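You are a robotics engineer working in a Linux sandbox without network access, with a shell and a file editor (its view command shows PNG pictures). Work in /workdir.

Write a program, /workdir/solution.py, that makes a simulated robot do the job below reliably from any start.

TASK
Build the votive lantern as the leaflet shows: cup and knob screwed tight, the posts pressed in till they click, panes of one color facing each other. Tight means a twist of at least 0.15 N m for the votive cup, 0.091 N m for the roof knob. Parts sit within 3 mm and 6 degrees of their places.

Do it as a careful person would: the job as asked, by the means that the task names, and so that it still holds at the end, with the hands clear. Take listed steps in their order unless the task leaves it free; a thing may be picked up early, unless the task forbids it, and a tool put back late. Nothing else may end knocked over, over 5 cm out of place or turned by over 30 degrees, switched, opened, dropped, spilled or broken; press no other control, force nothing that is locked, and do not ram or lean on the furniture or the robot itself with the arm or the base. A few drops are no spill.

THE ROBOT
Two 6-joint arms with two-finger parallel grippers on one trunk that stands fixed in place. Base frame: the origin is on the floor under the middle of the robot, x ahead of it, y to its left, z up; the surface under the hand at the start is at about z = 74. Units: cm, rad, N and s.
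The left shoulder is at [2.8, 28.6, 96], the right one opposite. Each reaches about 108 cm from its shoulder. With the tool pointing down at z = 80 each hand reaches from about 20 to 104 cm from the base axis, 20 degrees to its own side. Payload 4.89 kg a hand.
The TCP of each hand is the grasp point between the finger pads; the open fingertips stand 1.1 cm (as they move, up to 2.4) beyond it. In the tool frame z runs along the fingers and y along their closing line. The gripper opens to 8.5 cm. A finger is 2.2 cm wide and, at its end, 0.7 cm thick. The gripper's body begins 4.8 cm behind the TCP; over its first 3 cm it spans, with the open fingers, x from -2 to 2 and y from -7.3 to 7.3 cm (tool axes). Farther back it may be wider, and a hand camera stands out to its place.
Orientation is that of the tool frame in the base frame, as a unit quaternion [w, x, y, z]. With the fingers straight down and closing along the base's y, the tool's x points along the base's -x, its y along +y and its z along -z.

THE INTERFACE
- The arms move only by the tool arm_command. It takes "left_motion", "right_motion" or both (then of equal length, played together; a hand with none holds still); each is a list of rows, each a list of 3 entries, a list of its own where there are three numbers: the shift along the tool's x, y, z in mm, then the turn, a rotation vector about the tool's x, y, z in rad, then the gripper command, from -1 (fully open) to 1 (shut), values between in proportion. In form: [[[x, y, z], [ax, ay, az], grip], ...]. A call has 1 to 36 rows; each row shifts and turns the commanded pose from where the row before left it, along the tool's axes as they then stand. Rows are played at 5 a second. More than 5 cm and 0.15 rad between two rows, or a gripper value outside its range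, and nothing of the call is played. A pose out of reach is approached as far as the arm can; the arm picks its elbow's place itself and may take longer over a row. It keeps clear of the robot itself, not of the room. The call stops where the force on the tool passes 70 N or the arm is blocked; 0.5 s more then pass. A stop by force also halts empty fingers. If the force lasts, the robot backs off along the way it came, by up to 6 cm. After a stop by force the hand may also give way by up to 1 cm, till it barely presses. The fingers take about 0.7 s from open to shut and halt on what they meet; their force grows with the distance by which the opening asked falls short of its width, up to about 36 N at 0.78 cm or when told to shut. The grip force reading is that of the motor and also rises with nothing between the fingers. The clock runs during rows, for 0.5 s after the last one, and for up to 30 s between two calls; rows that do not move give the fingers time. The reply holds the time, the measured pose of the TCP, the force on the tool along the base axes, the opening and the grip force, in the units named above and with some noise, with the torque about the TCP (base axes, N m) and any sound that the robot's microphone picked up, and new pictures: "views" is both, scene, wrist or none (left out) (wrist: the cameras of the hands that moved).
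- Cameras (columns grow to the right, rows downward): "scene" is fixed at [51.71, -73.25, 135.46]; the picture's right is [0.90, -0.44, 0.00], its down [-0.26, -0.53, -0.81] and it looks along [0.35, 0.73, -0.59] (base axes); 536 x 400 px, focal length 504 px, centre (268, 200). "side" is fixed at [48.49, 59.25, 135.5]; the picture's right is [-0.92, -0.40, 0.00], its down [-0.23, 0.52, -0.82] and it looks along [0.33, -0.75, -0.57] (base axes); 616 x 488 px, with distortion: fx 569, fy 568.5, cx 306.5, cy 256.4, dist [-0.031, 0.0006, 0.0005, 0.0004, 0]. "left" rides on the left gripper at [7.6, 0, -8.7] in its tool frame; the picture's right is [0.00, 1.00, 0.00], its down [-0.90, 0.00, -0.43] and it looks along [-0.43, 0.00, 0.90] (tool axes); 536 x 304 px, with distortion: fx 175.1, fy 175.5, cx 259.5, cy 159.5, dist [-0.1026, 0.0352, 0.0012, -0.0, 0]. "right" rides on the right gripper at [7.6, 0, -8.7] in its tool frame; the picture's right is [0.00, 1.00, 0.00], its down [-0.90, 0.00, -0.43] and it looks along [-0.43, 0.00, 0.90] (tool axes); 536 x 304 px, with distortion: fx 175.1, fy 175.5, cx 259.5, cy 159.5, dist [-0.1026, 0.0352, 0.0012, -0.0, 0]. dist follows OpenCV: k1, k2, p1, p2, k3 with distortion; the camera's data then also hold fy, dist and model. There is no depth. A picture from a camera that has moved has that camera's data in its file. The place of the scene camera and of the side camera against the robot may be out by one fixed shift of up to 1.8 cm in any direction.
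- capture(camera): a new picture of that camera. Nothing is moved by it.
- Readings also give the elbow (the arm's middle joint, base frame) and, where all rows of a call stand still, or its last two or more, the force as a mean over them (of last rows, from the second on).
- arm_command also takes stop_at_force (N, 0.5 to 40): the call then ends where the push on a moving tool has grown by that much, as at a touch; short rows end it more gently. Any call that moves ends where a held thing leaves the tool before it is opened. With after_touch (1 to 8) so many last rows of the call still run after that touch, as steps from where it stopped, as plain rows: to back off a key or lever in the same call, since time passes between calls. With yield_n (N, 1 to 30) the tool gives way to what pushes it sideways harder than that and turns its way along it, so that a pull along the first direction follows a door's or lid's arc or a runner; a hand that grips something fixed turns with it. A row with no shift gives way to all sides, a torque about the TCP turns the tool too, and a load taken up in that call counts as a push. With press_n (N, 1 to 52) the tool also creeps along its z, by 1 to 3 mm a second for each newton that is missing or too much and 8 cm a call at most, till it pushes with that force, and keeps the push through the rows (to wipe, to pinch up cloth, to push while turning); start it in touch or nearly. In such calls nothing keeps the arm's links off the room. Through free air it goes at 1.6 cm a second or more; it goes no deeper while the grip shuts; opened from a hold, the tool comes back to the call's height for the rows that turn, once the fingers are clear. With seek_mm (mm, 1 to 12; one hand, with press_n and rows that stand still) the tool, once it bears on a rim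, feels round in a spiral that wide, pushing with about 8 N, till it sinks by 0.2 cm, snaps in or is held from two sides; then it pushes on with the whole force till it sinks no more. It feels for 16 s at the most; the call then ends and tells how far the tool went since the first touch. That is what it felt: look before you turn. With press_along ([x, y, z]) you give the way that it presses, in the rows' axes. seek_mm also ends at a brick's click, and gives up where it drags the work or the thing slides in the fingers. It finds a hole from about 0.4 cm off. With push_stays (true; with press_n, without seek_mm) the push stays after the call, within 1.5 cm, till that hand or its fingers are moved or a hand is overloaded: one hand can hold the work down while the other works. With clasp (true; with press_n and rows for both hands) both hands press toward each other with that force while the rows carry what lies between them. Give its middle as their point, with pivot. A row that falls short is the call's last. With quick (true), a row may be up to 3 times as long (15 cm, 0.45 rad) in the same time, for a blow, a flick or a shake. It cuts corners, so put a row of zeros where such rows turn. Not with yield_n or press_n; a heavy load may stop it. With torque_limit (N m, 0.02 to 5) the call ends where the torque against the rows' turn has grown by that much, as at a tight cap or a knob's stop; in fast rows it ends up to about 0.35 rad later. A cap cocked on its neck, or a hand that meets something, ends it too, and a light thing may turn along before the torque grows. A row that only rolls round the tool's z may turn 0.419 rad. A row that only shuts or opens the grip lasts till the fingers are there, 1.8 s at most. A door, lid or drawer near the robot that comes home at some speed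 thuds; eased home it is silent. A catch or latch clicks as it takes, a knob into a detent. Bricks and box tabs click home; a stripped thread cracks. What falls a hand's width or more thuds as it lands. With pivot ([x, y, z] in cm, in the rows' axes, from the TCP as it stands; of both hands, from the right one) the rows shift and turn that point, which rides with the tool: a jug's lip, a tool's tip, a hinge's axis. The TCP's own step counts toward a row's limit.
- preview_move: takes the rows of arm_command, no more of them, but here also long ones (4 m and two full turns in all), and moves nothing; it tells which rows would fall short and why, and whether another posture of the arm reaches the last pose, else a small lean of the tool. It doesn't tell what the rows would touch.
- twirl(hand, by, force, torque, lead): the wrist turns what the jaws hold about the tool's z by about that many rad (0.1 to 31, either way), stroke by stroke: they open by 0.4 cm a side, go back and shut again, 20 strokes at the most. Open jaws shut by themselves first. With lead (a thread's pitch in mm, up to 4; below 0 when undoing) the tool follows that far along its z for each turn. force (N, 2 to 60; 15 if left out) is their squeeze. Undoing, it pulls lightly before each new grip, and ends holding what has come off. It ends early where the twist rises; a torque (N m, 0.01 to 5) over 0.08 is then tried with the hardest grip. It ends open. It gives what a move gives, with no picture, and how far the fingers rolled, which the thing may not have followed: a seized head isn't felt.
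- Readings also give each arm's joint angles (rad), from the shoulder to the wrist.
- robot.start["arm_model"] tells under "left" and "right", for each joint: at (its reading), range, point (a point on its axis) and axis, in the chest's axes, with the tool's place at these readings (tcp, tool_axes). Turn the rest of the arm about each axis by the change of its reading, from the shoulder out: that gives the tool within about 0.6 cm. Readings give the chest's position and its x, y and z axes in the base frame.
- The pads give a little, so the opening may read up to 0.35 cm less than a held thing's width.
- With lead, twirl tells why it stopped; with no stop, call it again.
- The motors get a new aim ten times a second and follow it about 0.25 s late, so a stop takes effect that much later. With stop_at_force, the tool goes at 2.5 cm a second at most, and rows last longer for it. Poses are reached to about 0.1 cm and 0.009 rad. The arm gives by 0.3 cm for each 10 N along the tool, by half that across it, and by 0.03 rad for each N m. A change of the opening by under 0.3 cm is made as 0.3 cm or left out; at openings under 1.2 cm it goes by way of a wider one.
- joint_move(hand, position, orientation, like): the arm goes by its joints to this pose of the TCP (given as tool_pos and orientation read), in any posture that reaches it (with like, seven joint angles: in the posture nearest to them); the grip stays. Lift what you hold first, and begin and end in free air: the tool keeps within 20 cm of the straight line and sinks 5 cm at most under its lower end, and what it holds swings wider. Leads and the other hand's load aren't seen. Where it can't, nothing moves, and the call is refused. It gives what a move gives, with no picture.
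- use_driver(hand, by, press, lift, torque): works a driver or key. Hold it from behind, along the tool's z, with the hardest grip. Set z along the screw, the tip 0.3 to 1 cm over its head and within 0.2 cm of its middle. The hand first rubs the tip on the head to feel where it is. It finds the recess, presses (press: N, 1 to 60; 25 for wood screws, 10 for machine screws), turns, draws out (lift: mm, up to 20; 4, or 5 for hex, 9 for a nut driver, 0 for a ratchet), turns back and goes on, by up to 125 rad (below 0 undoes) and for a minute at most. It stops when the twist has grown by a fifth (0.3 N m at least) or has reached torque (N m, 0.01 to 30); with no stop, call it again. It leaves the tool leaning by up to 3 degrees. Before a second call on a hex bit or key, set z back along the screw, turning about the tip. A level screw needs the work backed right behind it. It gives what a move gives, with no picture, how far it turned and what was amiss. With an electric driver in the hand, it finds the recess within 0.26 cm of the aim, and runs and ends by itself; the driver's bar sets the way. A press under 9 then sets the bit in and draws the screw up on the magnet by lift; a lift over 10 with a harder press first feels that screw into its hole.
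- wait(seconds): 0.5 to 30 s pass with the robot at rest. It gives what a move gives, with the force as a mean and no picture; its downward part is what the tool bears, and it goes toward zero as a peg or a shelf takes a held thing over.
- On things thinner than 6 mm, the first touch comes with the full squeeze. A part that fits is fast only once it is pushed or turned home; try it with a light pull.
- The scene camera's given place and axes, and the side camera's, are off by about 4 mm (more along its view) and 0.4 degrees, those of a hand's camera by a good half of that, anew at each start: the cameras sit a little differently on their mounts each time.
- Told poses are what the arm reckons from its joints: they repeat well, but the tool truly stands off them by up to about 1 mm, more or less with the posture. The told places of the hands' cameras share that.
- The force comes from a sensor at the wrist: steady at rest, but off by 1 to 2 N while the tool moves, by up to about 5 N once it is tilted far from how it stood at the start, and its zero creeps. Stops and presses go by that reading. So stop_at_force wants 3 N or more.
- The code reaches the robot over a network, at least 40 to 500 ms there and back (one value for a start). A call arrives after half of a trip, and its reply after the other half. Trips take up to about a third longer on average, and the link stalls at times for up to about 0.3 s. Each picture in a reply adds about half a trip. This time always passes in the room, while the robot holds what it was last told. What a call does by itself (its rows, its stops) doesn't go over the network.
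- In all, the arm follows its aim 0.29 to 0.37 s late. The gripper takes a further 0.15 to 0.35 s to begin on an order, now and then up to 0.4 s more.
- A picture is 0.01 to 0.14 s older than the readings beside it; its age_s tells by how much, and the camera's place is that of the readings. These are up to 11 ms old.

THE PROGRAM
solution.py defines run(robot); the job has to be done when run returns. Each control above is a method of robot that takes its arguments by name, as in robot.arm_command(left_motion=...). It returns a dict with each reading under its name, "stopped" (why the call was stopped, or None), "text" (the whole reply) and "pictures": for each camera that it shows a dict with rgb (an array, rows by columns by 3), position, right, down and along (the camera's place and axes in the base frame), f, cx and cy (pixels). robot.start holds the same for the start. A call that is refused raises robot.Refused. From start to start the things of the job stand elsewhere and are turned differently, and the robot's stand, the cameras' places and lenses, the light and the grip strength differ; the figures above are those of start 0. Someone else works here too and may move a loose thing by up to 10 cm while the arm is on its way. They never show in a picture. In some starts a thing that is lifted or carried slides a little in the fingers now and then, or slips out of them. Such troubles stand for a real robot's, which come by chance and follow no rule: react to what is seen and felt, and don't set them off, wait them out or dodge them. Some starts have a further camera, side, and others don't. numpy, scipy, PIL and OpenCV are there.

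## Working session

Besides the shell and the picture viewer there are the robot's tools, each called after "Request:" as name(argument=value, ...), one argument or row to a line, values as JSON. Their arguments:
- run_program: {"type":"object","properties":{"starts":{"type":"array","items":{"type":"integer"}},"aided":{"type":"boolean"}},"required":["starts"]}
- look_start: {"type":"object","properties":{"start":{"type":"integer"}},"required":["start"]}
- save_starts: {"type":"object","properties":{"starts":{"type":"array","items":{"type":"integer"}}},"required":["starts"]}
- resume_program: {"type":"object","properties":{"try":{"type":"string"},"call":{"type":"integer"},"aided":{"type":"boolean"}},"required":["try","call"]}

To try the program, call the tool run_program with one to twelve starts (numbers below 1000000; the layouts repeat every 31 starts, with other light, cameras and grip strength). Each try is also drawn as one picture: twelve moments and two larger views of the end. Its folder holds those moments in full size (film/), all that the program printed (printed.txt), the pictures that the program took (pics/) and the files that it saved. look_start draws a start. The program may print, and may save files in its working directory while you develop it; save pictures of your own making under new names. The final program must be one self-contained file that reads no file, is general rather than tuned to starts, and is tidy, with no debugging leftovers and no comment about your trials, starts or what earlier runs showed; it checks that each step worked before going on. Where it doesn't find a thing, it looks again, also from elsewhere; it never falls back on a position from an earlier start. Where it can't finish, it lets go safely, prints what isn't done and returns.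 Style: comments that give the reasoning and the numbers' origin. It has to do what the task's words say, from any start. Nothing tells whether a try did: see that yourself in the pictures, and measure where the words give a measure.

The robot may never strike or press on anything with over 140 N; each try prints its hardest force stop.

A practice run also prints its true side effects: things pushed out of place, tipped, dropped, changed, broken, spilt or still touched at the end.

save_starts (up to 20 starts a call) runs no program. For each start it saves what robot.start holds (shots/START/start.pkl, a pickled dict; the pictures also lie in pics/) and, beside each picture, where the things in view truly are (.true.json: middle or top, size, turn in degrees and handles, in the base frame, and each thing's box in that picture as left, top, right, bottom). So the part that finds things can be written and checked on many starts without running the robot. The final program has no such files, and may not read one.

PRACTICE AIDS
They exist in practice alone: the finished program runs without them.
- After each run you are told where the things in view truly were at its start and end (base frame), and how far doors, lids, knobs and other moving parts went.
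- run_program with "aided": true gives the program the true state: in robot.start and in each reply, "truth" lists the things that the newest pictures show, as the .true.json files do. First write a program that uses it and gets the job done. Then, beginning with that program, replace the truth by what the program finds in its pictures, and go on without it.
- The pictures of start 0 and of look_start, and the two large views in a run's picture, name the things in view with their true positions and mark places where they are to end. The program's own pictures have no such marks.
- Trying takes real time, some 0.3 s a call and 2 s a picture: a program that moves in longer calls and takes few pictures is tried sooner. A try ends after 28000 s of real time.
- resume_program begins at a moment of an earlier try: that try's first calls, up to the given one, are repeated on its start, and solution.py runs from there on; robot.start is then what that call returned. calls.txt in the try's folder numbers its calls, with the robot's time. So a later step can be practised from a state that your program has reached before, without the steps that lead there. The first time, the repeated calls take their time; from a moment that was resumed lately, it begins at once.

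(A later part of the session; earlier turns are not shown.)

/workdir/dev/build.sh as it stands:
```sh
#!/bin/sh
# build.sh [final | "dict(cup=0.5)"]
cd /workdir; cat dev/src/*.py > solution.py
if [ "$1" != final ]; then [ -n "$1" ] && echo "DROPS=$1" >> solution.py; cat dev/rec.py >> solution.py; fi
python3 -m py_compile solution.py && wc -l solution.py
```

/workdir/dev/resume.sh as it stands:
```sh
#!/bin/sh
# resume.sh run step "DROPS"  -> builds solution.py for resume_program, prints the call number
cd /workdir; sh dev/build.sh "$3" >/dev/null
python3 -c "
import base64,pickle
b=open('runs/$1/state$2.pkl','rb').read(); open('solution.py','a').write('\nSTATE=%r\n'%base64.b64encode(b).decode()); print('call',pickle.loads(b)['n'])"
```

```bash
cd /workdir && cat dev/src/30_vision.py
```

```text
# ------------------------------------------------------------------ vision

WORK_AREA = np.array([[44.0, -52.0], [112.0, 48.0]])   # the top, as far as the arms reach
WOOD = np.array([150.0, 126.0, 88.0])                  # the top's colour in a balanced picture
LOOK_ALIKES = {"black": ["slate"], "orange": ["brass"], "brass": ["orange"]}


def above(value, limit, soft):
    """A soft test of value > limit, from 0 to 1."""
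    return np.clip((value - limit) / (2 * soft) + 0.5, 0, 1)


def likeness(colour, rgb):
    """How much balanced pixels look like a material, from 0 to 1.

    Log ratios of the channels hardly change with shading. The limits lie between
    the values sampled from each material; the top itself has a yellow of 0.2 to 0.5
    and lies on the line on which ruddy is 0.
    """
    logs = np.log(rgb + 8)
    light = logs[..., 0] - math.log(WOOD[0] + 8)
    red, yellow = logs[..., 0] - logs[..., 1], logs[..., 1] - logs[..., 2]
    ruddy = red - 0.07 - 0.29 * yellow
    grey = above(0.19, yellow, 0.04) * above(0.12, np.abs(red), 0.03)
    if colour in ("stone", "paper", "steel", "slate"):
        return grey * (above(-0.15, light, 0.15) if colour == "slate" else above(light, -0.3, 0.15))
    tests = {
        "hole": [(-0.35, light, 0.25)],
        "black": [(0.3 * grey - 0.85, light, 0.3), (0.65, yellow, 0.15), (ruddy, -0.2, 0.06)],
        "brass": [(yellow, 0.55, 0.12), (0.13, ruddy, 0.05), (ruddy, -0.16, 0.04)],
        "orange": [(np.maximum(ruddy, red - 0.25 - 0.25 * above(1.5, yellow, 0.3)), 0.15, 0.05), (yellow, 0.45 * red + 0.1, 0.12)],
        "green": [(-0.13, ruddy, 0.06), (yellow, 0.25, 0.1)],
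        "wax": [(red - yellow, 0.2, 0.1)],
        "walnut": [(ruddy, 0.04, 0.025), (0.3, ruddy, 0.06), (0.5, yellow, 0.15)],
        "beech": [(ruddy, 0.035, 0.02), (0.2, ruddy, 0.04), (yellow, 0.2, 0.06),
                  (0.9, yellow, 0.1), (light, -1.0, 0.2)]}
    return np.prod([above(*test) for test in tests[colour]], axis=0)


def sample(image, pixels):
    """An image's values at an array of (column, row) places; 0 outside it."""
    pixels = pixels.astype(np.float32)
    return cv2.remap(image, pixels[..., 0], pixels[..., 1], cv2.INTER_LINEAR)


class Camera:
    """What has been learnt about one hand's camera."""

    def __init__(self):
        self.mount = np.eye(4)   # its true pose in the frame of its told pose
        self.wood = WOOD         # how the table looked in its last picture


class View:
    """One picture of a hand camera, balanced on the colour of the table."""

    def __init__(self, picture, camera, hand, things):
        axes = np.array([picture[key] for key in ("right", "down", "along")]).T
        self.told = pose(picture["position"], Rotation.from_matrix(axes).as_matrix())
        self.camera, self.hand = camera, hand
        self.lens = np.array([[picture["f"], 0, picture["cx"]],
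                              [0, picture.get("fy", picture["f"]), picture["cy"]], [0, 0, 1]])
        self.dist = np.array(picture.get("dist", [0.0] * 5), float)
        raw = np.asarray(picture["rgb"], np.float32)
        self.size = np.array(raw.shape[1::-1])

        # Every fourth pixel tells well enough where the hand, the known things and the bare top are.
        rows, columns = np.mgrid[2:raw.shape[0]:4, 2:raw.shape[1]:4]
        rays = self.rays(np.c_[columns.ravel(), rows.ravel()])
        origin = self.at[:3, 3]
        depth, colour = cast(things + [hand], origin, rays)
        self.expected = colour.reshape(rows.shape)
        self.depth = cv2.resize(np.minimum(depth, 999).reshape(rows.shape).astype(np.float32),
                                tuple(self.size), interpolation=cv2.INTER_NEAREST)
        spots = (origin + rays * (TABLE - origin[2]) / np.minimum(rays[:, 2:], -1e-3))[:, :2]
        bare = ((colour == "table") & (spots > WORK_AREA[0] + 8).all(1)
                & (spots < WORK_AREA[1] - 10).all(1))
        wood = cv2.blur(raw, (3, 3))[rows, columns].reshape(-1, 3)[bare]
        wood = wood[(wood[:, 0] > 1.3 * wood[:, 2]) & (wood[:, 0] < 1.5 * wood[:, 1])]
        if len(wood) > 200:
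            camera.wood = np.median(wood, axis=0)
        self.rgb = raw * (WOOD / camera.wood).astype(np.float32)
        self.looks = {}

    @property
    def at(self):
        return self.told @ self.camera.mount

    def slopes(self):
        """The gradient of the picture's brightness."""
        grey = np.sqrt(cv2.GaussianBlur(self.rgb.mean(axis=2), (0, 0), 0.8) + 20)
        return np.dstack(np.gradient(grey)[::-1])

    def look(self, colour):
        """The picture as likeness to one material."""
        if colour not in self.looks:
            smooth = cv2.GaussianBlur(self.rgb, (0, 0), 0.7)
            self.looks[colour] = likeness(colour, smooth).astype(np.float32)
        return self.looks[colour]

    def telling(self, colour):
        """1 where a material would be news.

        That leaves out the hand, known things that look like it, and the leaflet with its drawings.
        """
        alike = ("hand", "paper", colour, *LOOK_ALIKES.get(colour, ()))
        taken = cv2.dilate(np.isin(self.expected, alike).astype(np.uint8), None)
        return 1 - cv2.resize(taken, tuple(self.size)).astype(np.float32)

    def rays(self, pixels):
        flat = cv2.undistortPoints(np.asarray(pixels, float).reshape(-1, 1, 2), self.lens, self.dist)
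        return unit(np.c_[flat[:, 0], np.ones(len(flat))]) @ self.at[:3, :3].T

    def project(self, points):
        """The pixels of points; those behind the camera land outside the picture."""
        local = carry(inverse(self.at), points)
        x, y = np.clip(local[:, :2] / np.maximum(local[:, 2:], 1e-3), -3, 3).T
        k1, k2, p1, p2, k3 = self.dist
        square = x * x + y * y
        capped = np.minimum(square, 4)   # the lens model only holds inside the picture
        gain = 1 + capped * (k1 + capped * (k2 + capped * k3))
        bent = np.c_[x * gain + 2 * p1 * x * y + p2 * (square + 2 * x * x),
                     y * gain + 2 * p2 * x * y + p1 * (square + 2 * y * y)]
        return bent * self.lens.diagonal()[:2] + self.lens[:2, 2]


class Sweep:
    """Finds things in a patch of the top by the colours seen at each place and height."""

    CELL = 0.5

    def __init__(self, views, patch):
        self.views = views
        self.xs, self.ys = [np.arange(low, high, self.CELL) for low, high in patch.T]
        self.layers, self.masks = {}, {}

    def layer(self, colour, height):
        """Likeness to a material over the patch at one height, averaged over the views."""
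        if colour not in self.masks:
            self.masks[colour] = [view.telling(colour) for view in self.views]
        if (colour, height) not in self.layers:
            points = np.stack(np.meshgrid(self.xs, self.ys, height, indexing="ij"), -1)[:, :, 0]
            total = weight = 0
            for view, mask in zip(self.views, self.masks[colour]):
                pixels = view.project(points.reshape(-1, 3)).reshape(len(self.xs), -1, 2)
                in_sight = np.linalg.norm(points - view.at[:3, 3], axis=2) < sample(view.depth, pixels) + 1
                seen = sample(mask, pixels) * in_sight
                total, weight = total + seen * sample(view.look(colour), pixels), weight + seen
            self.layers[colour, height] = total / np.maximum(weight, min(2, len(self.views)))
        return self.layers[colour, height]

    def match(self, thing, at):
        """For each place of a thing that stands as in at: its colours inside less those around."""
        change = at @ inverse(thing.at)
        bodies = [(part.shape, change @ part.at) for part in thing.group()]
        span = max(np.abs(carry(place, shape.corners)[:, :2]).max() for shape, place in bodies)
        count = math.ceil((span + 1.6) / self.CELL)
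        cells = np.arange(-count, count + 1) * self.CELL
        score = 0
        colours = {shape.colour for shape, _ in bodies}
        for colour in colours:
            own = [(shape, place) for shape, place in bodies if shape.colour == colour]
            tops = np.concatenate([carry(place, shape.corners)[:, 2] for shape, place in own])
            heights = np.unique(np.round(
                2 * (tops.min() + np.ptp(tops) * np.array([0.2, 0.5, 0.85]))) / 2)
            points = np.stack(np.meshgrid(cells, cells, heights, indexing="ij"), -1)
            gap = np.min([shape.distance(carry(inverse(place), points.reshape(-1, 3)))
                          for shape, place in own], axis=0).reshape(points.shape[:3])
            inside = gap < 0.2
            around = (gap < 1.6) & (gap.min(axis=2, keepdims=True) > 0.6)
            kernel = inside / max(inside.sum(), 1) - around / max(around.sum(), 1)
            for k, height in enumerate(heights):
                score = score + cv2.filter2D(self.layer(colour, height), -1, kernel[..., k],
                                             borderType=cv2.BORDER_REPLICATE)
        return score / len(colours)

    def guesses(self, thing, stances, most=3):
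        """The best few places of a thing as (score, pose); stances are poses at x = y = 0."""
        scores = np.array([self.match(thing, stance) for stance in stances])
        best, found = scores.max(axis=0), []
        for _ in range(most):
            i, j = np.unravel_index(best.argmax(), best.shape)
            stance = stances[scores[:, i, j].argmax()]
            found.append((float(best[i, j]), shifted(stance, [self.xs[i], self.ys[j], 0])))
            best[max(i - 5, 0):i + 6, max(j - 5, 0):j + 6] = -1
        return found

    def tumbled(self, shape, most=2):
        """The best few poses of a shape that may lie in any way, as (score, pose).

        Random poses are scored by the colour inside less that around, and the best are
        varied ever more finely.
        """
        volume = np.stack([self.layer(shape.colour, TABLE + k * self.CELL) for k in range(40)], -1) ** 2
        corner = np.array([self.xs[0], self.ys[0], TABLE])
        cells = np.indices(volume.shape).reshape(3, -1).T * self.CELL + corner
        random = np.random.default_rng(0)
        points = random.uniform(shape.low - 1.5, shape.high + 1.5, (4000, 3))
        gap = shape.distance(points)
        points = np.vstack([points[gap < 0][:60], points[(gap > 0.7) & (gap < 1.5)][:60]]) - shape.middle
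        weights = np.repeat([1 / 60, -0.5 / 60], 60)
        found = []
        for _ in range(most):
            chance = volume.ravel().astype(float) ** 2 + 1e-12
            places = cells[random.choice(len(cells), 4000, p=chance / chance.sum())]
            turns = Rotation.from_quat(random.normal(size=(4000, 4))).as_matrix()
            for spread in np.geomspace(1, 0.08, 16):
                spots = (places[:, None] + points @ turns.transpose(0, 2, 1) - corner) / self.CELL
                scores = weights @ map_coordinates(volume, spots.T, order=1)
                best = np.argsort(-scores)[:100]
                winner = scores[best[0]], pose(places[best[0]], turns[best[0]]) @ pose(-shape.middle)
                parents = np.repeat(best, 12)
                change = random.normal(size=(1200, 6)) * spread * (np.arange(1200) % 12 > 0)[:, None]
                places, turns = places[parents] + 0.7 * change[:, :3], turn(0.3 * change[:, 3:]) @ turns[parents]
            found.append(winner)
            near = np.linalg.norm(cells - carry(winner[1], shape.middle), axis=1) < shape.radius + 1
            volume[near.reshape(volume.shape)] = 0
        return found


def outline(thing, view, others, reach):
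    """Measures how far a thing's outline in a picture is from where its pose puts it.

    Only edges are used that are in plain sight and have another material behind them.
    Gives the edge points, the gradient of each one's offset (px per cm), the offsets
    (px, nan where no fitting edge lies within reach cm), as three arrays.
    """
    origin = view.at[:3, 3]
    rows, owner = thing.shape.edges
    points = carry(thing.at, rows[:, 0])
    along, first, second = (rows[:, k] @ thing.at[:3, :3].T for k in (1, 2, 3))
    sight = unit(points - origin)
    pixels = view.project(points)
    keep = (((first * sight).sum(1) * (second * sight).sum(1) < 0)
            & (pixels > 4).all(1) & (pixels < view.size - 5).all(1))
    if not keep.any():
        return np.zeros((0, 3)), np.zeros((0, 3)), np.zeros(0)
    creases = carry(thing.at, np.where((first * sight).sum(1, keepdims=True) < 0, rows[:, 4], rows[:, 5]))
    points, creases, along, sight, pixels = (a[keep] for a in (points, creases, along, sight, pixels))
    colour = np.array([solid.colour for solid in thing.shape.solids])[owner[keep]]

    slope = np.stack([view.project(points + 0.01 * axis) - pixels for axis in np.eye(3)], -1) / 0.01
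    tangent = unit(np.einsum("nij,nj->ni", slope, along))
    normal = tangent[:, ::-1] * [1, -1]
    gradient = np.einsum("ni,nij->nj", normal, slope)
    outward = np.sign((gradient * (first + second)[keep]).sum(1, keepdims=True))
    normal, gradient = normal * outward, gradient * outward

    scene = others + [view.hand]
    depth = np.linalg.norm(points - origin, axis=1)
    before = cast(scene, origin, view.rays(pixels - 1.5 * normal))
    behind = cast(scene, origin, view.rays(pixels + 2.0 * normal))
    keep = ((cast(scene, origin, sight)[0] > depth - 0.05)
            & ((before[1] == colour) | (before[0] > depth - 0.3))
            & (behind[1] != colour) & (behind[1] != "hand") & (behind[0] > depth - 0.6))
    points, gradient, colour = points[keep], gradient[keep], colour[keep]
    if not keep.any():
        return points, gradient, np.zeros(0)

    # Across each edge, in half pixels: the edge is the sharpest change of colour
    # that has the thing's material on its inner side and something else outside.
    limit = np.clip(reach * np.linalg.norm(gradient, axis=1, keepdims=True), 2.0, 16)
    steps = np.arange(-2 * math.ceil(limit.max()) - 12, 2 * math.ceil(limit.max()) + 6) / 2
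    lines = pixels[keep, None] + steps[:, None] * normal[keep, None]
    profile = np.sqrt(sum(sample(view.rgb, lines + side * tangent[keep, None])
                          for side in (-1, 0, 1)) / 3 + 20)
    change = np.linalg.norm(np.roll(profile, 1, 1) - np.roll(profile, -1, 1), axis=2)
    alike = np.zeros(lines.shape[:2])
    for name in set(colour):
        alike[colour == name] = sample(view.look(name), lines[colour == name])
    # Glossy parts mirror their surroundings near the outline, so colour farther in counts too.
    inner = np.max([np.roll(alike, k, 1) * (1 - 0.05 * k) for k in (2, 4, 7, 10)], axis=0)
    contrast = inner - np.roll(alike, -4, 1)
    peak = (change >= np.roll(change, 1, 1)) & (change >= np.roll(change, -1, 1))
    merit = (peak * change * np.maximum(contrast, 0) * (np.abs(steps) < limit)
             * np.exp(-0.5 * (steps / limit) ** 2))
    best = np.clip(merit.argmax(axis=1), 1, len(steps) - 2)
    index = np.arange(len(best))
    low, top, high = (change[index, best + k] for k in (-1, 0, 1))
    offset = steps[best] + 0.25 * (high - low) / np.maximum(2 * top - low - high, 1e-6)
    found = (merit[index, best] > 0) & (contrast[index, best] > 0.15) & (top > 0.2)

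    # A side face in the shade can merge with the ground, and then the edge found is the
    # crease above it. The nearer one is taken; where both are within reach, it counts less.
    crease = ((view.project(creases) - pixels) * normal).sum(1)[keep]
    offset -= crease * (np.abs(offset - crease) < np.abs(offset))
    trust = np.where((np.abs(crease) > 1) & (np.abs(crease) < limit[:, 0]), 0.4, 1)
    return points, gradient * trust[:, None], np.where(found, offset * trust, np.nan)


def sharp_edges(thing, view, others):
    """For each point of a thing's sharp edges that is in sight: how clear an edge runs along there.

    Unlike the outline this includes edges inside it, such as the near rim of the cup.
    """
    origin, rows = view.at[:3, 3], thing.shape.edges[0]
    rows = rows[(rows[:, 2] * rows[:, 3]).sum(1) < 0.5]
    points = carry(thing.at, rows[:, 0])
    pixels = view.project(points)
    normal = unit(view.project(carry(thing.at, rows[:, 0] + 0.01 * rows[:, 1])) - pixels)[:, ::-1] * [1, -1]
    slopes = sample(view.slopes, pixels[:, None] + np.arange(-2, 3)[:, None] * normal[:, None])
    agreement = (slopes * normal[:, None]).sum(2) / (np.linalg.norm(slopes, axis=2) + 0.05)
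    in_sight = (cast(others + [view.hand], origin, unit(points - origin))[0]
                > np.linalg.norm(points - origin, axis=1) - 0.05)
    return (agreement ** 4).max(axis=1)[in_sight]


def nudge(motion):
    """The pose of a small motion: a shift and a rotation vector."""
    return pose(motion[:3], turn(motion[3:]))


def fit(thing, views, scene, play, axes=np.eye(3), reaches=(1.2, 0.6, 0.3, 0.15), mount=None):
    """Moves a thing, riders and all, till its outline lies on the edges in the views.

    play says how far it may be from its present pose: three shifts and three turns
    about the given axes. With mount, the play of the views' camera, that is fitted too.
    Gives the share of the outline that was confirmed, and the number of points tried.
    """
    group = thing.group()
    scene = group + [other for other in scene if other not in group]
    spread = np.maximum(np.r_[play, np.zeros(6) if mount is None else mount], 1e-5)
    moved = np.zeros(12)
    for reach in reaches:
        pivot = pose(thing.middle(), axes)
        rows, offsets, scales = [], [], []
        for view, part in itertools.product(views, group):
            points, gradient, offset = outline(part, view, scene, reach)
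            rows.append(np.hstack([
                sign * vector @ frame[:3, :3] for sign, frame in ((1, pivot), (-1, view.at))
                for vector in (gradient, np.cross(points - frame[:3, 3], gradient))]))
            offsets.append(offset)
            scales.append(np.maximum(0.3 * reach * np.linalg.norm(gradient, axis=1), 0.5))
        rows, offsets, scales = np.vstack(rows), np.concatenate(offsets), np.concatenate(scales)
        tried, found = len(offsets), ~np.isnan(offsets)
        rows, offsets, scales = rows[found], offsets[found], scales[found]
        step = np.zeros(12)
        for widening in (4, 2, 1, 1, 1):
            # Cauchy weights; neighbouring points share their errors, so each counts as 1.5 px.
            weight = 1 / (1 + ((offsets - rows @ step) / (widening * scales)) ** 2) / 1.5 ** 2
            step = np.linalg.solve((rows.T * weight) @ rows + np.diag(spread ** -2.0),
                                   (rows.T * weight) @ offsets - moved / spread ** 2)
        moved += step
        thing.move(pivot @ nudge(step[:6]) @ inverse(pivot) @ thing.at)
        if mount is not None:
            views[0].camera.mount = views[0].camera.mount @ nudge(step[6:])
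    return (np.abs(offsets - rows @ step) < 1.2).sum() / max(tried, 1), tried


def fit_closely(thing, view, scene, play, reach, axes=np.eye(3)):
    """As fit, in one view. A wide search can catch a wrong edge, so a narrow one competes."""
    before, results = thing.at, []
    for reaches in ((0.3, 0.2, 0.15), (reach, reach / 2, 0.3, 0.2, 0.15)):
        thing.move(before)
        results.append((*fit(thing, [view], scene, play, axes, reaches), thing.at))
    share, tried, at = max(results, key=lambda result: result[0])
    thing.move(at)
    return share, tried
```

```bash
cd /workdir && cat tmp/tr.sh; sh tmp/tr.sh 023_start42 150 226 210
```

```text
#!/bin/sh
# tr.sh run from to [width] [extra grep -v]
awk -F'[][]' -v a=$2 -v b=$3 '{split($2,q," "); if(q[1]>=a && q[1]<=b) print}' runs/$1/trace.txt | grep -v "op [0-9.]* \[\]" | grep -v "${5:-zzzz}" | sed 's/array//g; s/arm_c//; s/^\[ *\([0-9]*\) *[0-9]*\]/\1/; s/ T \[[^]]*\]//; s/  */ /g; s/\[ /[/g; s/ cpu.*//; s/ yaw 0.0//; s/ tilt 0.0\/0//' | cut -c1-${4:-150}
154 held post q 0.83/86 shift [0. 0. 0.] rot [0. 0. 0.] err [0.12 -0.08 -0.01] yaw 0.3 tilt 0.3/0
154 refit base q 0.86/369 moved [-0.01 0.04] err [0.06 0.09 -0. ] yaw -0.2
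157 r [62.69, -22.9, 86.49] F [-0.3, -0.1, 1.1] op 1.59 ['touch']
161 r [62.6, -22.9, 86.48] F [-0.4, 0.2, 0.7] op 1.59 ['touch']
165 r [62.63, -22.91, 86.48] F [-0.4, 0.5, 0.9] op 1.59 ['touch']
169 r [62.67, -22.91, 86.48] F [-0.1, 0.5, -0.1] op 1.59 ['touch']
179 held post q 0.37/63 shift [0.13 0.08 0. ] rot [-0.07 0.34 0.03] err [0.07 -0.02 -0.02] yaw -0.2 tilt 0.3/3
179 PRINT The post stopped 1.1 cm over its seat; trying again.
182 held post q 0.69/65 shift [0.26 0.03 0.01] rot [-0.01 0.68 0.01] err [-0.06 0.1 -0.08] yaw -0.2 tilt 0.4/3
182 refit base q 0.89/370 moved [-0.01 0. ] err [0.04 0.1 0. ] yaw -0.2
185 r [62.81, -22.99, 86.41] F [-0.8, 0.0, -0.1] op 1.59 ['touch']
195 held post q 0.68/65 shift [0.1 0.02 -0.14] rot [0. 1.9 0.01] err [0.08 0.08 0.11] yaw -0.2 tilt 1.9/5
195 PRINT The post stopped 1.0 cm over its seat; trying again.
198 held post q 0.69/64 shift [0.06 -0.02 -0.16] rot [0.02 1.56 -0.01] err [0.15 -0.01 0.29] yaw -0.2 tilt 1.4/3
198 refit base q 0.88/371 moved [0.01 -0.01] err [0.05 0.09 0. ] yaw -0.2
200 held post q 0.72/64 shift [0.1 0. -0.05] rot [-0.01 0.19 0. ] err [0.14 0.05 0.33] yaw -0.3 tilt 0.3/1
200 refit base q 0.88/369 moved [-0. -0.01] err [0.05 0.08 0. ] yaw -0.1
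203 r [62.58, -22.8, 86.36] F [0.4, 0.3, 0.2] op 1.59 ['touch']
213 held post q 0.72/68 shift [0.36 0. -0. ] rot [0.01 1.04 0. ] err [-0.07 0.18 -0.09] yaw -0.2 tilt 1.1/4
213 PRINT The post stopped 1.4 cm over its seat; trying again.
216 held post q 0.68/66 shift [0.04 0.02 0. ] rot [-0.02 0.28 0.01] err [-0.05 0.16 -0.15] yaw -0.3 tilt 0.5/3
216 refit base q 0.89/368 moved [0.02 0.03] err [0.07 0.12 0. ] yaw -0.2
219 r [62.96, -23.06, 85.27] F [-0.4, 0.4, 1.0] op 1.59 ['touch']
223 r [62.9, -23.03, 84.74] F [-8.3, -0.7, 16.5] op 1.59 ['heard: snap']
```

```bash
cd /workdir && grep -c "stopped .* over its seat" runs/0[12]*/trace.txt | grep -v ":0"; echo; grep -h "stopped .* over its seat" runs/01[5-9]*/trace.txt runs/02*/trace.txt | awk '{print $5,$6,$7,$8}' | sort | uniq -c | sort -rn | head -30
```

```text
runs/012_start3/trace.txt:3
runs/012_start4/trace.txt:8
runs/015_start23/trace.txt:1
runs/017_start1/trace.txt:2
runs/017_start10/trace.txt:48
runs/017_start2/trace.txt:1
runs/017_start8/trace.txt:1
runs/018_start10/trace.txt:7
runs/018_start13/trace.txt:1
runs/018_start14/trace.txt:1
runs/019_start10/trace.txt:1
runs/019_start18/trace.txt:42
runs/019_start19/trace.txt:5
runs/021_start25/trace.txt:1
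runs/021_start28/trace.txt:1
runs/022_start29/trace.txt:2
runs/022_start30/trace.txt:1
runs/023_start38/trace.txt:1
runs/023_start42/trace.txt:3

     39 frame stopped 1.0 cm
      6 post stopped 1.1 cm
      6 frame stopped 0.9 cm
      6 candle stopped 1.2 cm
      5 candle stopped 1.3 cm
      4 post stopped 1.0 cm
      4 candle stopped 2.7 cm
      4 candle stopped 1.6 cm
      4 candle stopped 1.5 cm
      4 candle stopped 1.4 cm
      4 candle stopped 0.5 cm
      3 cup stopped 1.2 cm
      2 frame stopped 0.8 cm
      2 candle stopped 2.0 cm
      2 candle stopped 1.8 cm
      2 The cup stopped 0.8
      2 The cup stopped 0.7
      1 roof stopped 0.5 cm
      1 post stopped 1.4 cm
      1 post stopped 1.3 cm
      1 post stopped 1.2 cm
      1 post stopped 1.18 cm
      1 orange pane stopped 5.8
      1 knob stopped 0.7 cm
      1 knob stopped 0.3 cm
      1 green pane stopped 6.1
      1 frame stopped 1.1 cm
      1 cup stopped 1.3 cm
      1 cup stopped 1.1 cm
      1 cup stopped 0.6 cm
```

```bash
cd /workdir && sh tmp/tr.sh 023_start42 125 154 210; awk -F'[][]' '{split($2,q," "); if(q[1]>=155 && q[1]<=226) print}' runs/023_start42/trace.txt | grep "arm_c" | cut -c1-140; grep -n "stopped .* over its seat" runs/019_start1[089]/trace.txt runs/02*/trace.txt | awk -F: '{print $1, $3}' | uniq | cut -c1-120 | awk 'NR<8 || NR>42'
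```

```text
130 held post q 0.85/82 shift [0. 0. 0.] rot [0. -0. -0.] err [-0.16 0.11 -0.03] yaw -0.0 tilt 0.1/0
130 refit base q 0.91/316 moved [0.02 -0.06] err [0.07 0.05 -0. ] yaw 0.1
133 r [66.34, -15.07, 86.58] F [-1.4, 0.5, 0.3] op 1.59 ['touch']
137 r [66.26, -15.07, 85.53] F [-1.7, 0.2, 0.9] op 1.59 ['touch']
140 r [66.26, -15.08, 85.41] F [-6.7, -1.3, 17.7] op 1.59 ['heard: snap']
145 TRUTH new place lantern post [66.0, -15.0, 81.8] -23.0 0
145 seen post True 0.86/91 err [0.1 0.04 0.08] yaw 0.1
145 GRASP post right [71.23 4.26 80.55] w 1.6 z 8.5 lean 0.00 spare 11.8 roll 0.3
147 refit post holder q 0.87/376 moved [0.08 0.01] err [0.1 0.14 -0. ] yaw 0.4
147 refit post q 0.83/86 moved [-0.02 0. ] err [0.09 0.06 0.05] yaw 0.4
154 held post q 0.83/86 shift [0. 0. 0.] rot [0. 0. 0.] err [0.12 -0.08 -0.01] yaw 0.3 tilt 0.3/0
154 refit base q 0.86/369 moved [-0.01 0.04] err [0.06 0.09 -0. ] yaw -0.2
[157   434]     arm_c r [62.69, -22.9, 86.49] F [-0.3, -0.1, 1.1] T [0.01, -0.11, 0.02] op 1.59 ['touch']
[158   435]     arm_c r [62.7, -22.9, 86.49] F [-1.8, -0.6, 6.8] T [-0.01, 0.0, 0.02] op 1.59 []
[159   436]     arm_c r [62.7, -22.9, 86.49] F [-1.6, -0.6, 6.7] T [-0.01, 0.03, 0.02] op 1.59 []
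[161   439]     arm_c r [62.6, -22.9, 86.48] F [-0.4, 0.2, 0.7] T [-0.08, -0.05, 0.01] op 1.59 ['touch']
[162   440]     arm_c r [62.61, -22.91, 86.48] F [-1.2, -0.2, 7.0] T [-0.08, 0.09, 0.02] op 1.59 []
[163   441]     arm_c r [62.61, -22.91, 86.48] F [-1.5, 0.0, 6.9] T [-0.07, 0.02, 0.02] op 1.59 []
[165   444]     arm_c r [62.63, -22.91, 86.48] F [-0.4, 0.5, 0.9] T [-0.06, -0.04, 0.02] op 1.59 ['touch']
[166   445]     arm_c r [62.65, -22.92, 86.47] F [-1.4, -0.2, 6.8] T [-0.06, 0.07, 0.02] op 1.59 []
[167   446]     arm_c r [62.65, -22.92, 86.47] F [-1.3, 0.0, 6.8] T [-0.08, 0.07, 0.02] op 1.59 []
[169   448]     arm_c r [62.67, -22.91, 86.48] F [-0.1, 0.5, -0.1] T [-0.08, -0.04, 0.01] op 1.59 ['touch']
[170   449]     arm_c r [62.68, -22.92, 86.48] F [-1.4, 0.1, 7.3] T [-0.09, 0.07, 0.02] op 1.59 []
[171   451]     arm_c r [62.68, -22.92, 86.48] F [-0.9, 0.0, 6.8] T [-0.06, 0.11, 0.01] op 1.59 []
[174   454]     arm_c r [62.59, -22.91, 86.48] F [-1.0, -0.3, 6.4] T [0.0, 0.13, 0.04] op 1.59 []
[175   455]     arm_c r [62.64, -22.94, 86.46] F [-1.8, -1.2, 13.0] T [0.01, 0.23, 0.03] op 1.59 []
[176   456]     arm_c r [62.76, -22.97, 86.43] F [0.3, -2.4, 19.1] T [-0.09, 0.1, 0.02] op 1.59 []
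[177   458]     arm_c r [62.78, -22.98, 86.43] F [0.2, -3.1, 23.3] T [-0.08, 0.13, 0.01] op 1.59 []
[185   472]     arm_c r [62.81, -22.99, 86.41] F [-0.8, 0.0, -0.1] T [-0.02, -0.1, 0.03] op 1.59 ['touch']
[186   473]     arm_c r [62.83, -22.99, 86.4] F [-1.4, -0.1, 6.6] T [-0.08, 0.03, 0.04] op 1.59 []
[187   475]     arm_c r [62.83, -22.99, 86.4] F [-1.5, 0.2, 6.9] T [-0.09, 0.03, 0.04] op 1.59 []
[190   478]     arm_c r [62.75, -23.01, 86.43] F [-1.2, -0.3, 7.0] T [-0.01, 0.1, 0.02] op 1.59 []
[191   479]     arm_c r [62.8, -23.02, 86.41] F [-1.6, -1.3, 13.4] T [0.0, 0.16, 0.04] op 1.59 []
[192   481]     arm_c r [62.93, -23.05, 86.35] F [-0.5, -3.5, 18.4] T [-0.19, 0.07, 0.03] op 1.59 []
[193   482]     arm_c r [62.97, -23.1, 86.31] F [1.0, -4.0, 22.1] T [-0.16, 0.02, 0.03] op 1.59 []
[203   499]     arm_c r [62.58, -22.8, 86.36] F [0.4, 0.3, 0.2] T [-0.08, -0.01, 0.01] op 1.59 ['touch']
[204   500]     arm_c r [62.59, -22.81, 86.36] F [-0.7, -0.2, 6.9] T [-0.06, 0.1, 0.02] op 1.59 []
[205   501]     arm_c r [62.59, -22.81, 86.36] F [-0.5, -0.2, 6.6] T [-0.05, 0.15, 0.04] op 1.59 []
[208   505]     arm_c r [62.51, -22.93, 86.38] F [-1.0, -0.5, 6.7] T [0.02, 0.09, 0.04] op 1.59 []
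[209   506]     arm_c r [62.54, -22.99, 86.35] F [-1.5, -2.3, 13.0] T [-0.15, 0.16, 0.04] op 1.59 []
[210   507]     arm_c r [62.62, -23.01, 86.33] F [-0.5, -3.1, 19.2] T [-0.24, 0.06, 0.02] op 1.59 []
[211   508]     arm_c r [62.78, -23.05, 86.28] F [0.4, -5.0, 23.5] T [-0.33, 0.05, 0.05] op 1.59 []
[219   524]     arm_c r [62.96, -23.06, 85.27] F [-0.4, 0.4, 1.0] T [-0.04, -0.02, 0.01] op 1.59 ['touch']
[220   525]     arm_c r [62.95, -23.05, 85.24] F [-1.2, 0.3, 5.8] T [-0.08, 0.04, 0.01] op 1.59 []
[221   526]     arm_c r [62.97, -23.04, 85.22] F [-2.2, -0.2, 13.3] T [-0.08, 0.17, 0.03] op 1.59 []
[222   527]     arm_c r [63.02, -23.06, 85.17] F [-2.9, -0.9, 19.4] T [-0.14, 0.2, 0.02] op 1.59 []
[223   529]     arm_c r [62.9, -23.03, 84.74] F [-8.3, -0.7, 16.5] T [-0.05, 0.12, 0.03] op 1.59 ['heard: snap']
[224   530]     arm_c r [62.87, -23.02, 84.73] F [-4.1, -0.7, 1.0] T [-0.06, -0.06, 0.07] op 1.59 []
runs/019_start10/trace.txt [135   372] PRINT The post stopped 1.1 cm over its seat; trying again.
runs/019_start18/trace.txt [149   375] PRINT The candle stopped 0.9 cm over its seat; trying again.
runs/019_start18/trace.txt [168   398] PRINT The candle stopped 1.5 cm over its seat; trying again.
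runs/019_start18/trace.txt [197   433] PRINT The candle stopped 1.4 cm over its seat; trying again.
runs/019_start18/trace.txt [232   473] PRINT The candle stopped 1.6 cm over its seat; trying again.
runs/019_start18/trace.txt [265   512] PRINT The candle stopped 1.5 cm over its seat; trying again.
runs/019_start18/trace.txt [298   551] PRINT The candle stopped 1.5 cm over its seat; trying again.
runs/019_start18/trace.txt [1426  2028] PRINT The candle stopped 1.1 cm over its seat; trying again.
runs/019_start19/trace.txt [250   634] PRINT The post stopped 1.2 cm over its seat; trying again.
runs/019_start19/trace.txt [266   658] PRINT The post stopped 1.0 cm over its seat; trying again.
runs/019_start19/trace.txt [282   682] PRINT The post stopped 1.1 cm over its seat; trying again.
runs/019_start19/trace.txt [314   726] PRINT The post stopped 1.1 cm over its seat; trying again.
runs/019_start19/trace.txt [358   829] PRINT The post stopped 1.1 cm over its seat; trying again.
runs/021_start25/trace.txt [281   736] PRINT The post stopped 1.0 cm over its seat; trying again.
runs/021_start28/trace.txt [619  1949] PRINT The post stopped 1.0 cm over its seat; trying again.
runs/022_start29/trace.txt [278   756] PRINT The post stopped 1.3 cm over its seat; trying again.
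runs/022_start29/trace.txt [550  1436] PRINT The knob stopped 0.7 cm over its seat; trying again.
runs/022_start30/trace.txt [267   622] PRINT The orange pane stopped 5.8 cm over its seat; trying again.
runs/023_start38/trace.txt [314   828] PRINT The green pane stopped 6.1 cm over its seat; trying again.
runs/023_start42/trace.txt [179   460] PRINT The post stopped 1.1 cm over its seat; trying again.
runs/023_start42/trace.txt [195   484] PRINT The post stopped 1.0 cm over its seat; trying again.
runs/023_start42/trace.txt [213   511] PRINT The post stopped 1.4 cm over its seat; trying again.
```

```bash
cd /workdir && ls runs/023_start40 && sh dev/resume.sh 023_start40 8 "{'bind knob':1}" && tail -c 300 solution.py | head -c 100; grep -n "STEP" runs/023_start40/trace.txt; sed -n 1,3p runs/023_start40/calls.txt
```

```text
calls.txt
film
film.png
looks.pkl
pics
printed.txt
solution.py
state0.pkl
state1.pkl
state2.pkl
state3.pkl
state4.pkl
state5.pkl
state6.pkl
state7.pkl
state8.pkl
trace.txt
call 395
A/lHSUYkdAIQAAAAAAAEsBaAdoCksAhZRoDIeUUpQoSwFLBEsEhpRoFIlDgJAXTJj//+8/rjiD5niRNr9fO0FjifRAPwUQVp4ZZZ2:[  0     0] STEP 0 finding the parts
13:[ 31    81] STEP 1 the cup
33:[ 72   239] STEP 2 the candle
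42:[ 88   270] STEP 3 the posts
133:[255   628] STEP 4 the orange panes
159:[317   786] STEP 5 the green panes
177:[351   869] STEP 6 the frame
192:[377   921] STEP 7 the roof
202:[395   955] STEP 8 the knob
1 3.0 s arm_command
2 5.4 s arm_command
3 6.5 s arm_command
```

Request:
resume_program(
  try="023_start40",
  call=395,
  aided=true,
)

```text
start 40: the program ran to its end; ended at 1465 s after 106 calls; force stops 0; side effects: none; picture: runs/024_start40/film.png
truly, at the start (base frame, cm): lantern base middle [64.0, -23.1, 76.0], turned 90.0 degrees; votive candle middle [71.2, -7.1, 76.1], turned 138.0 degrees; orange glass pane middle [84.0, -28.3, 79.3], turned -102.0 degrees; green glass pane middle [88.3, -29.2, 79.3], turned -102.0 degrees; orange glass pane middle [92.6, -30.2, 79.3], turned -102.0 degrees; green glass pane middle [96.9, -31.1, 79.3], turned -102.0 degrees; lantern top frame middle [88.0, -9.9, 74.6], turned -59.0 degrees; lantern roof middle [66.6, 4.7, 76.8], turned 176.0 degrees; votive cup middle [65.7, 16.4, 75.7], turned 20.0 degrees; lantern post middle [78.1, 13.4, 80.5], turned 0.0 degrees; lantern post middle [83.1, 13.4, 80.5], turned 0.0 degrees; lantern post middle [88.1, 13.4, 80.5], turned 0.0 degrees; lantern post middle [93.1, 13.5, 80.5], turned 0.0 degrees; roof knob middle [83.7, 23.1, 75.0], turned -133.0 degrees; glass pane holder middle [90.4, -29.7, 75.1], turned -102.0 degrees
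truly, at the end (base frame, cm): lantern base middle [64.0, -23.0, 76.0], turned 89.0 degrees; votive candle middle [63.9, -23.0, 80.8], turned 138.0 degrees; orange glass pane middle [64.0, -18.7, 81.7], turned 180.0 degrees; green glass pane middle [59.7, -23.0, 81.7], turned -91.0 degrees; orange glass pane middle [64.0, -27.3, 81.7], turned -1.0 degrees; green glass pane middle [68.3, -23.1, 81.7], turned -91.0 degrees; lantern top frame middle [64.0, -23.0, 87.3], turned -91.0 degrees; lantern roof middle [64.0, -22.9, 90.1], turned 179.0 degrees; votive cup middle [64.0, -23.0, 78.7], turned 33.0 degrees; lantern post middle [68.3, -18.8, 81.8], turned 0.0 degrees; lantern post middle [68.3, -27.4, 81.8], turned 0.0 degrees; lantern post middle [59.7, -18.7, 81.8], turned -1.0 degrees; lantern post middle [59.7, -27.3, 81.8], turned 0.0 degrees; roof knob middle [64.0, -22.9, 93.0], turned 39.0 degrees
[0] PLAN {} {} ['knob'] []
[500] The lantern is built.
```

```bash
cd /workdir && sh tmp/tr.sh 024_start40 395 520 330; ls runs/024_start40
```

```text
395 STEP 8 the knob
395 GRASP knob left [83.53 22.84 75.02] w 2.55 z 1.4 lean 0.15 spare 16.7 roll 0.2
399 refit knob q 0.93/42 moved [0.16 0.22] err [-0.01 -0.04 0.02]
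399 refit knob q 0.93/42 moved [0. 0.] err [-0.01 -0.04 0.02]
406 held knob q 0.95/21 shift [0. 0. 0.] rot [-0. -0. 0.] err [0.13 -0.01 0.03] tilt 0.2/0
406 refit base q 0.80/311 moved [-0.03 -0.13] err [-0.03 0. -0. ] yaw -0.2
406 refit roof q 0.90/84 moved [-0.01 0.01] err [-0.03 0.02 -0.05] yaw 0.8
409 l [63.79, -23.04, 95.33] F [0.9, 0.4, 1.2] op 2.57 ['touch']
413 TRUTH new place roof knob [63.9, -23.1, 93.6] -135.0 0
413 seen knob True 0.98/42 err [0.07 0.02 -0.08]
416 refit base q 0.92/301 moved [0.01 0.12] err [-0.02 0.12 -0. ] yaw -0.5
416 refit roof q 0.95/152 moved [-0.06 -0. ] err [0.01 0.13 -0.05] yaw -0.4
420 twirl r [63.84, -23.02, 94.94] F [1.5, -0.1, -0.7] op 3.94 ['fingers rolled: 6.999', 'strokes: 4']
420 PRINT INJECTED BIND knob
421 PRINT The knob is not tight after 1.1 turns.
422 twirl r [63.91, -22.98, 95.12] F [1.7, 0.1, -1.0] op 3.94 ['fingers rolled: -10.14', 'strokes: 5']
424 PRINT Looking for the knob.
430 tumbled [(0.42, ([64.2 , -22.79, 92.89]), ([0.4 , 0.01, 0.92])), (0.08, ([77.36, -24.92, 82.34]), ([0.32, -0.67, 0.67]))]
436 tumbled [(0.41, ([64.19, -22.78, 92.92]), ([0.3 , 0.41, 0.86]))]
436 fallen knob True [63.9 -22.79 92.93] axis [-0.13 0.1 -0.99] err [-0. 0.21 -0.67] tilt 170.3/0
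436 GRASP none knob
436 GRASP knob right [63.9 -22.79 92.93] w 2.55 z 1.4 spare lean 0.90 spare 44.8 roll 0.4
438 refit knob q 0.59/41 moved [0.18 -0.04] err [0.18 0.17 -0.67] tilt 170.3/0
438 refit knob q 0.61/41 moved [0.01 -0. ] err [0.19 0.17 -0.67] tilt 170.3/0
445 held knob q 0.13/23 shift [0. 0. 0.] rot [0. -0. 0.] err [-0.68 -0.01 -0.16] tilt 89.8/82
448 r [66.24, -3.13, 76.89] F [1.6, 0.9, -0.6] op 2.57 ['touch']
451 PRINT Looking for the knob.
453 TRUTH new place roof knob [65.8, -2.5, 75.3] 85.0 90
457 tumbled [(0.85, ([65.76, -2.25, 75.24]), ([0.22, 0.97, 0.01])), (0.45, ([65.34, -2.5 , 78.93]), ([0.61, 0.77, 0.16]))]
463 tumbled [(0.93, ([66.01, -2.4 , 75.19]), ([1. , 0.04, 0.07]))]
463 fallen knob True [65.91 -2.43 75.28] axis [1. -0.07 -0. ] err [0.11 0.07 -0.02] tilt 90.0/90
463 GRASP knob right [65.91 -2.43 75.28] w 2.55 z 1.4 lean 0.75 spare 3.3 roll 0.3
465 refit knob q 0.90/42 moved [-0.05 0.08] err [0.06 0.16 -0.02] tilt 90.0/90
465 refit knob q 0.90/42 moved [-0. 0.] err [0.06 0.16 -0.02] tilt 90.0/90
472 held knob q 0.60/30 shift [0. 0. 0.] rot [0. 0. -0.] err [0.13 -0.01 -0. ] tilt 0.1/1
472 refit base q 0.80/233 moved [0.04 0.11] err [0.02 0.23 -0. ] yaw -0.5
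472 refit roof q 0.64/174 moved [-0.09 0.02] err [-0.14 0.07 -0.05] yaw -0.8
475 r [62.52, -22.91, 95.17] F [1.5, -3.1, -3.1] op 2.57 ['touch']
479 seen knob True 1.00/42 err [0.06 0.07 -0.08]
481 refit base q 0.94/271 moved [0.05 -0. ] err [0.07 0.23 -0. ] yaw -0.1
481 refit roof q 0.93/152 moved [0.01 0.01] err [0.12 0.07 -0.05] yaw -0.4
485 twirl r [63.82, -22.94, 95.06] F [1.6, 0.2, -1.3] op 3.86 ['fingers rolled: 14.992', 'strokes: 6']
487 twirl r [63.82, -22.96, 94.61] F [1.6, -0.1, -0.9] op 3.86 ['fingers rolled: 14.992', 'strokes: 6']
489 twirl r [63.93, -22.98, 94.51] F [1.6, 0.5, -1.2] op 3.86 ['fingers rolled: 7.33', 'strokes: 5', 'stopped: the twist at the wrist rose to the torque asked for']
496 PRINT The knob is tight: 0.13 N m.
500 PRINT The lantern is built.
501
calls.txt
film
film.png
looks.pkl
pics
printed.txt
solution.py
state8.pkl
trace.txt
```

View /workdir/runs/024_start40/film.png

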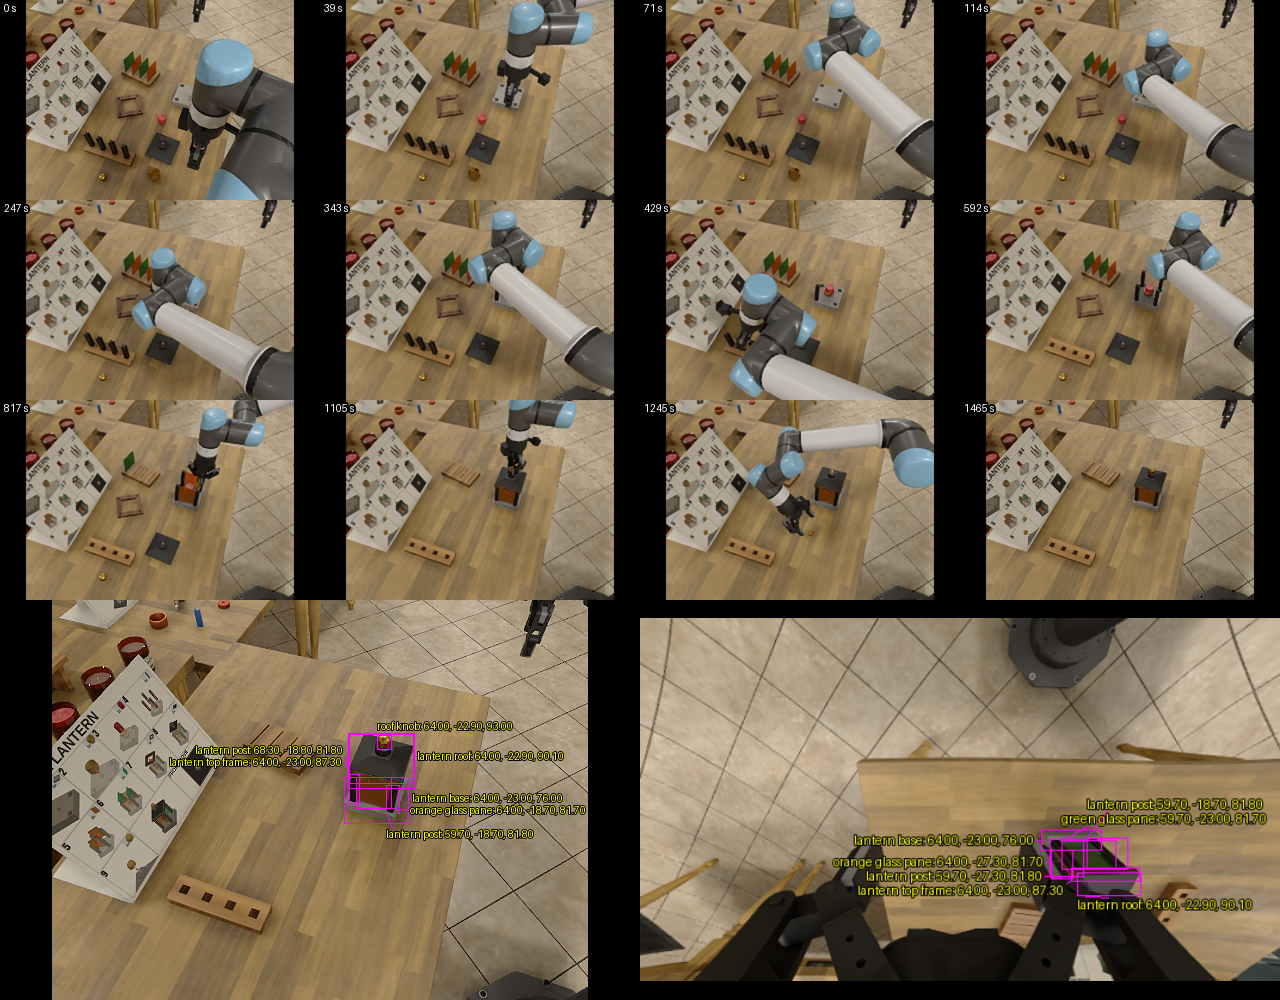

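```bash
cd /workdir && cat tmp/ff1.py; echo ------; cat tmp/ff.py; echo -----; cat tmp/sh3.py
```

```text
import sys; sys.path.insert(0,'tmp'); from ff import *
C=cases(S); ims=[]
for a in sys.argv[1:]:
    r,n=a.split(':'); c=[c for c in C if c['run'][1:3]+'s'+c['run'][9:]==r and c['near'][0]['n']==int(n)][0]; p=np.array(c['truth']['centre'])
    w,part,V=setup(c,'near'); R=[]; f0=S.fit
    def f(t,*a,**k):
        r=f0(t,*a,**k); R.append((r[1]*(1.5*r[0]-.5),r[0],t.at)); return r
    S.fit=f; ok=w.find_fallen(part,S.Sweep(V,S.patch_round(p+[.5,.5,0],4+part.shape.radius)),c['likely']); S.fit=f0
    m,s,at=max(R,key=lambda r:r[0])
    if not ok: part.at=at
    print(a,ok,m,s,part.middle(),p,math.degrees(S.lean_of(part.at)),c['truth']['tilt'],'overlap',w.overlaps(part),'propped',w.could_lean(part))
    for v in V: ims.append(draw(S,v,[part],w.known,around(v,S,part,50),3))
mont(ims,3,'tmp/a.png')
------
import sys,time; sys.path.insert(0,'tmp'); from cases import *
S=lib(); np.set_printoptions(precision=2,suppress=True,linewidth=200)
class W(S.Handler):
    def __init__(s,T): s.known=T; s.leaflet=([t for t in T if t.name=='leaflet'] or [None])[0]
def setup(c,which):
    V=[replay(S,e) for e in c[which]]; T=V[-1][1]; part=S.Thing(c['name'],shapes(S)[c['name']],c['before']); return W(T+[part]),part,[v for v,_ in V]
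def one(c):
    x=c['truth']; p=np.array(x['centre']); t0=time.process_time()
    w,part,V=setup(c,'far'); r=part.shape.radius
    far=S.Sweep(V,S.patch_round(p+[3,-2,0],13+r)).tumbled(part.shape)
    fd=[(round(float(q),2),round(float(np.linalg.norm(S.carry(at,part.shape.middle)-p)),1)) for q,at in far]
    w,part,V=setup(c,'near'); fd.append(round(float(S.Sweep(V,S.patch_round(p+[.5,.5,0],4+r)).tumbled(part.shape,1)[0][0]),2)); SC=fd.pop(); ok=w.find_fallen(part,S.Sweep(V,S.patch_round(p+[.5,.5,0],4+r)),c['likely'])
    tilt=math.degrees(S.lean_of(part.at)); tt=x['tilt']
    if part.shape in(*S.PANES,S.FRAME): tilt=min(tilt,180-tilt); tt=min(tt,180-tt)
    err=np.linalg.norm(part.middle()-p); good=ok and err<0.35 and abs(tilt-tt)<8
    sh=np.mean(np.abs(np.concatenate([S.outline(part,v,w.known,0.15)[2] for v in V]+[[9]]))<1.2)
    return good,f"{'ok ' if good else 'BAD'} {c['name']:11s} {c['run'][1:3]}s{c['run'][9:]:3s} n{c['near'][0]['n']} {p} tilt {tt:.0f}/{tilt:.0f} found {ok} err {err:.2f} share {sh:.2f} far {fd} near {SC} cpu {time.process_time()-t0:.0f}",min([d for q,d in fd if q>0.45] or [9])<5 and SC>0.5
if __name__=='__main__':
    import multiprocessing as mp
    C=sorted([c for c in cases(S) if not sys.argv[2:] or c['name'] in sys.argv[2:]],key=lambda c:c['name'])
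    with mp.Pool(2) as P: R=P.map(one,C,1)
    for g,l,f in R:
        if not g or not f or sys.argv[1]=='all': print(l)
    print(sum(g for g,_,_ in R),'of',len(R))
-----
import sys,os; sys.path.insert(0,'dev'); from data import *
S=lib()
# sh3.py cols scale half  run:x,y,z:n,n  -> crop round a point, with believed outlines
cols,s,half=map(int,sys.argv[1:4]); ims=[]; C={}
for a in sys.argv[4:]:
    r,p,ns=a.split(':'); p=np.array(list(map(float,p.split(','))))
    if r not in C: C[r]=looks(S,r)
    for n in ns.split(','):
        e=C[r][min(k for k in C[r] if k>=int(n))]; v,T=replay(S,e)
        c=v.project(p[None])[0].round().astype(int); x=int(np.clip(c[0]-half,0,536-2*half)); y=int(np.clip(c[1]-half,0,304-2*half))
        im=draw(S,v,T if os.environ.get('O') else [],T,(x,y,x+2*half,y+2*half),s,reach=0.3); cv2.putText(im,r[:3]+r[9:]+':'+str(e['n']),(3,14),0,.5,(255,255,0),1); ims.append(im)
mont(ims,cols,'tmp/a.png')
```

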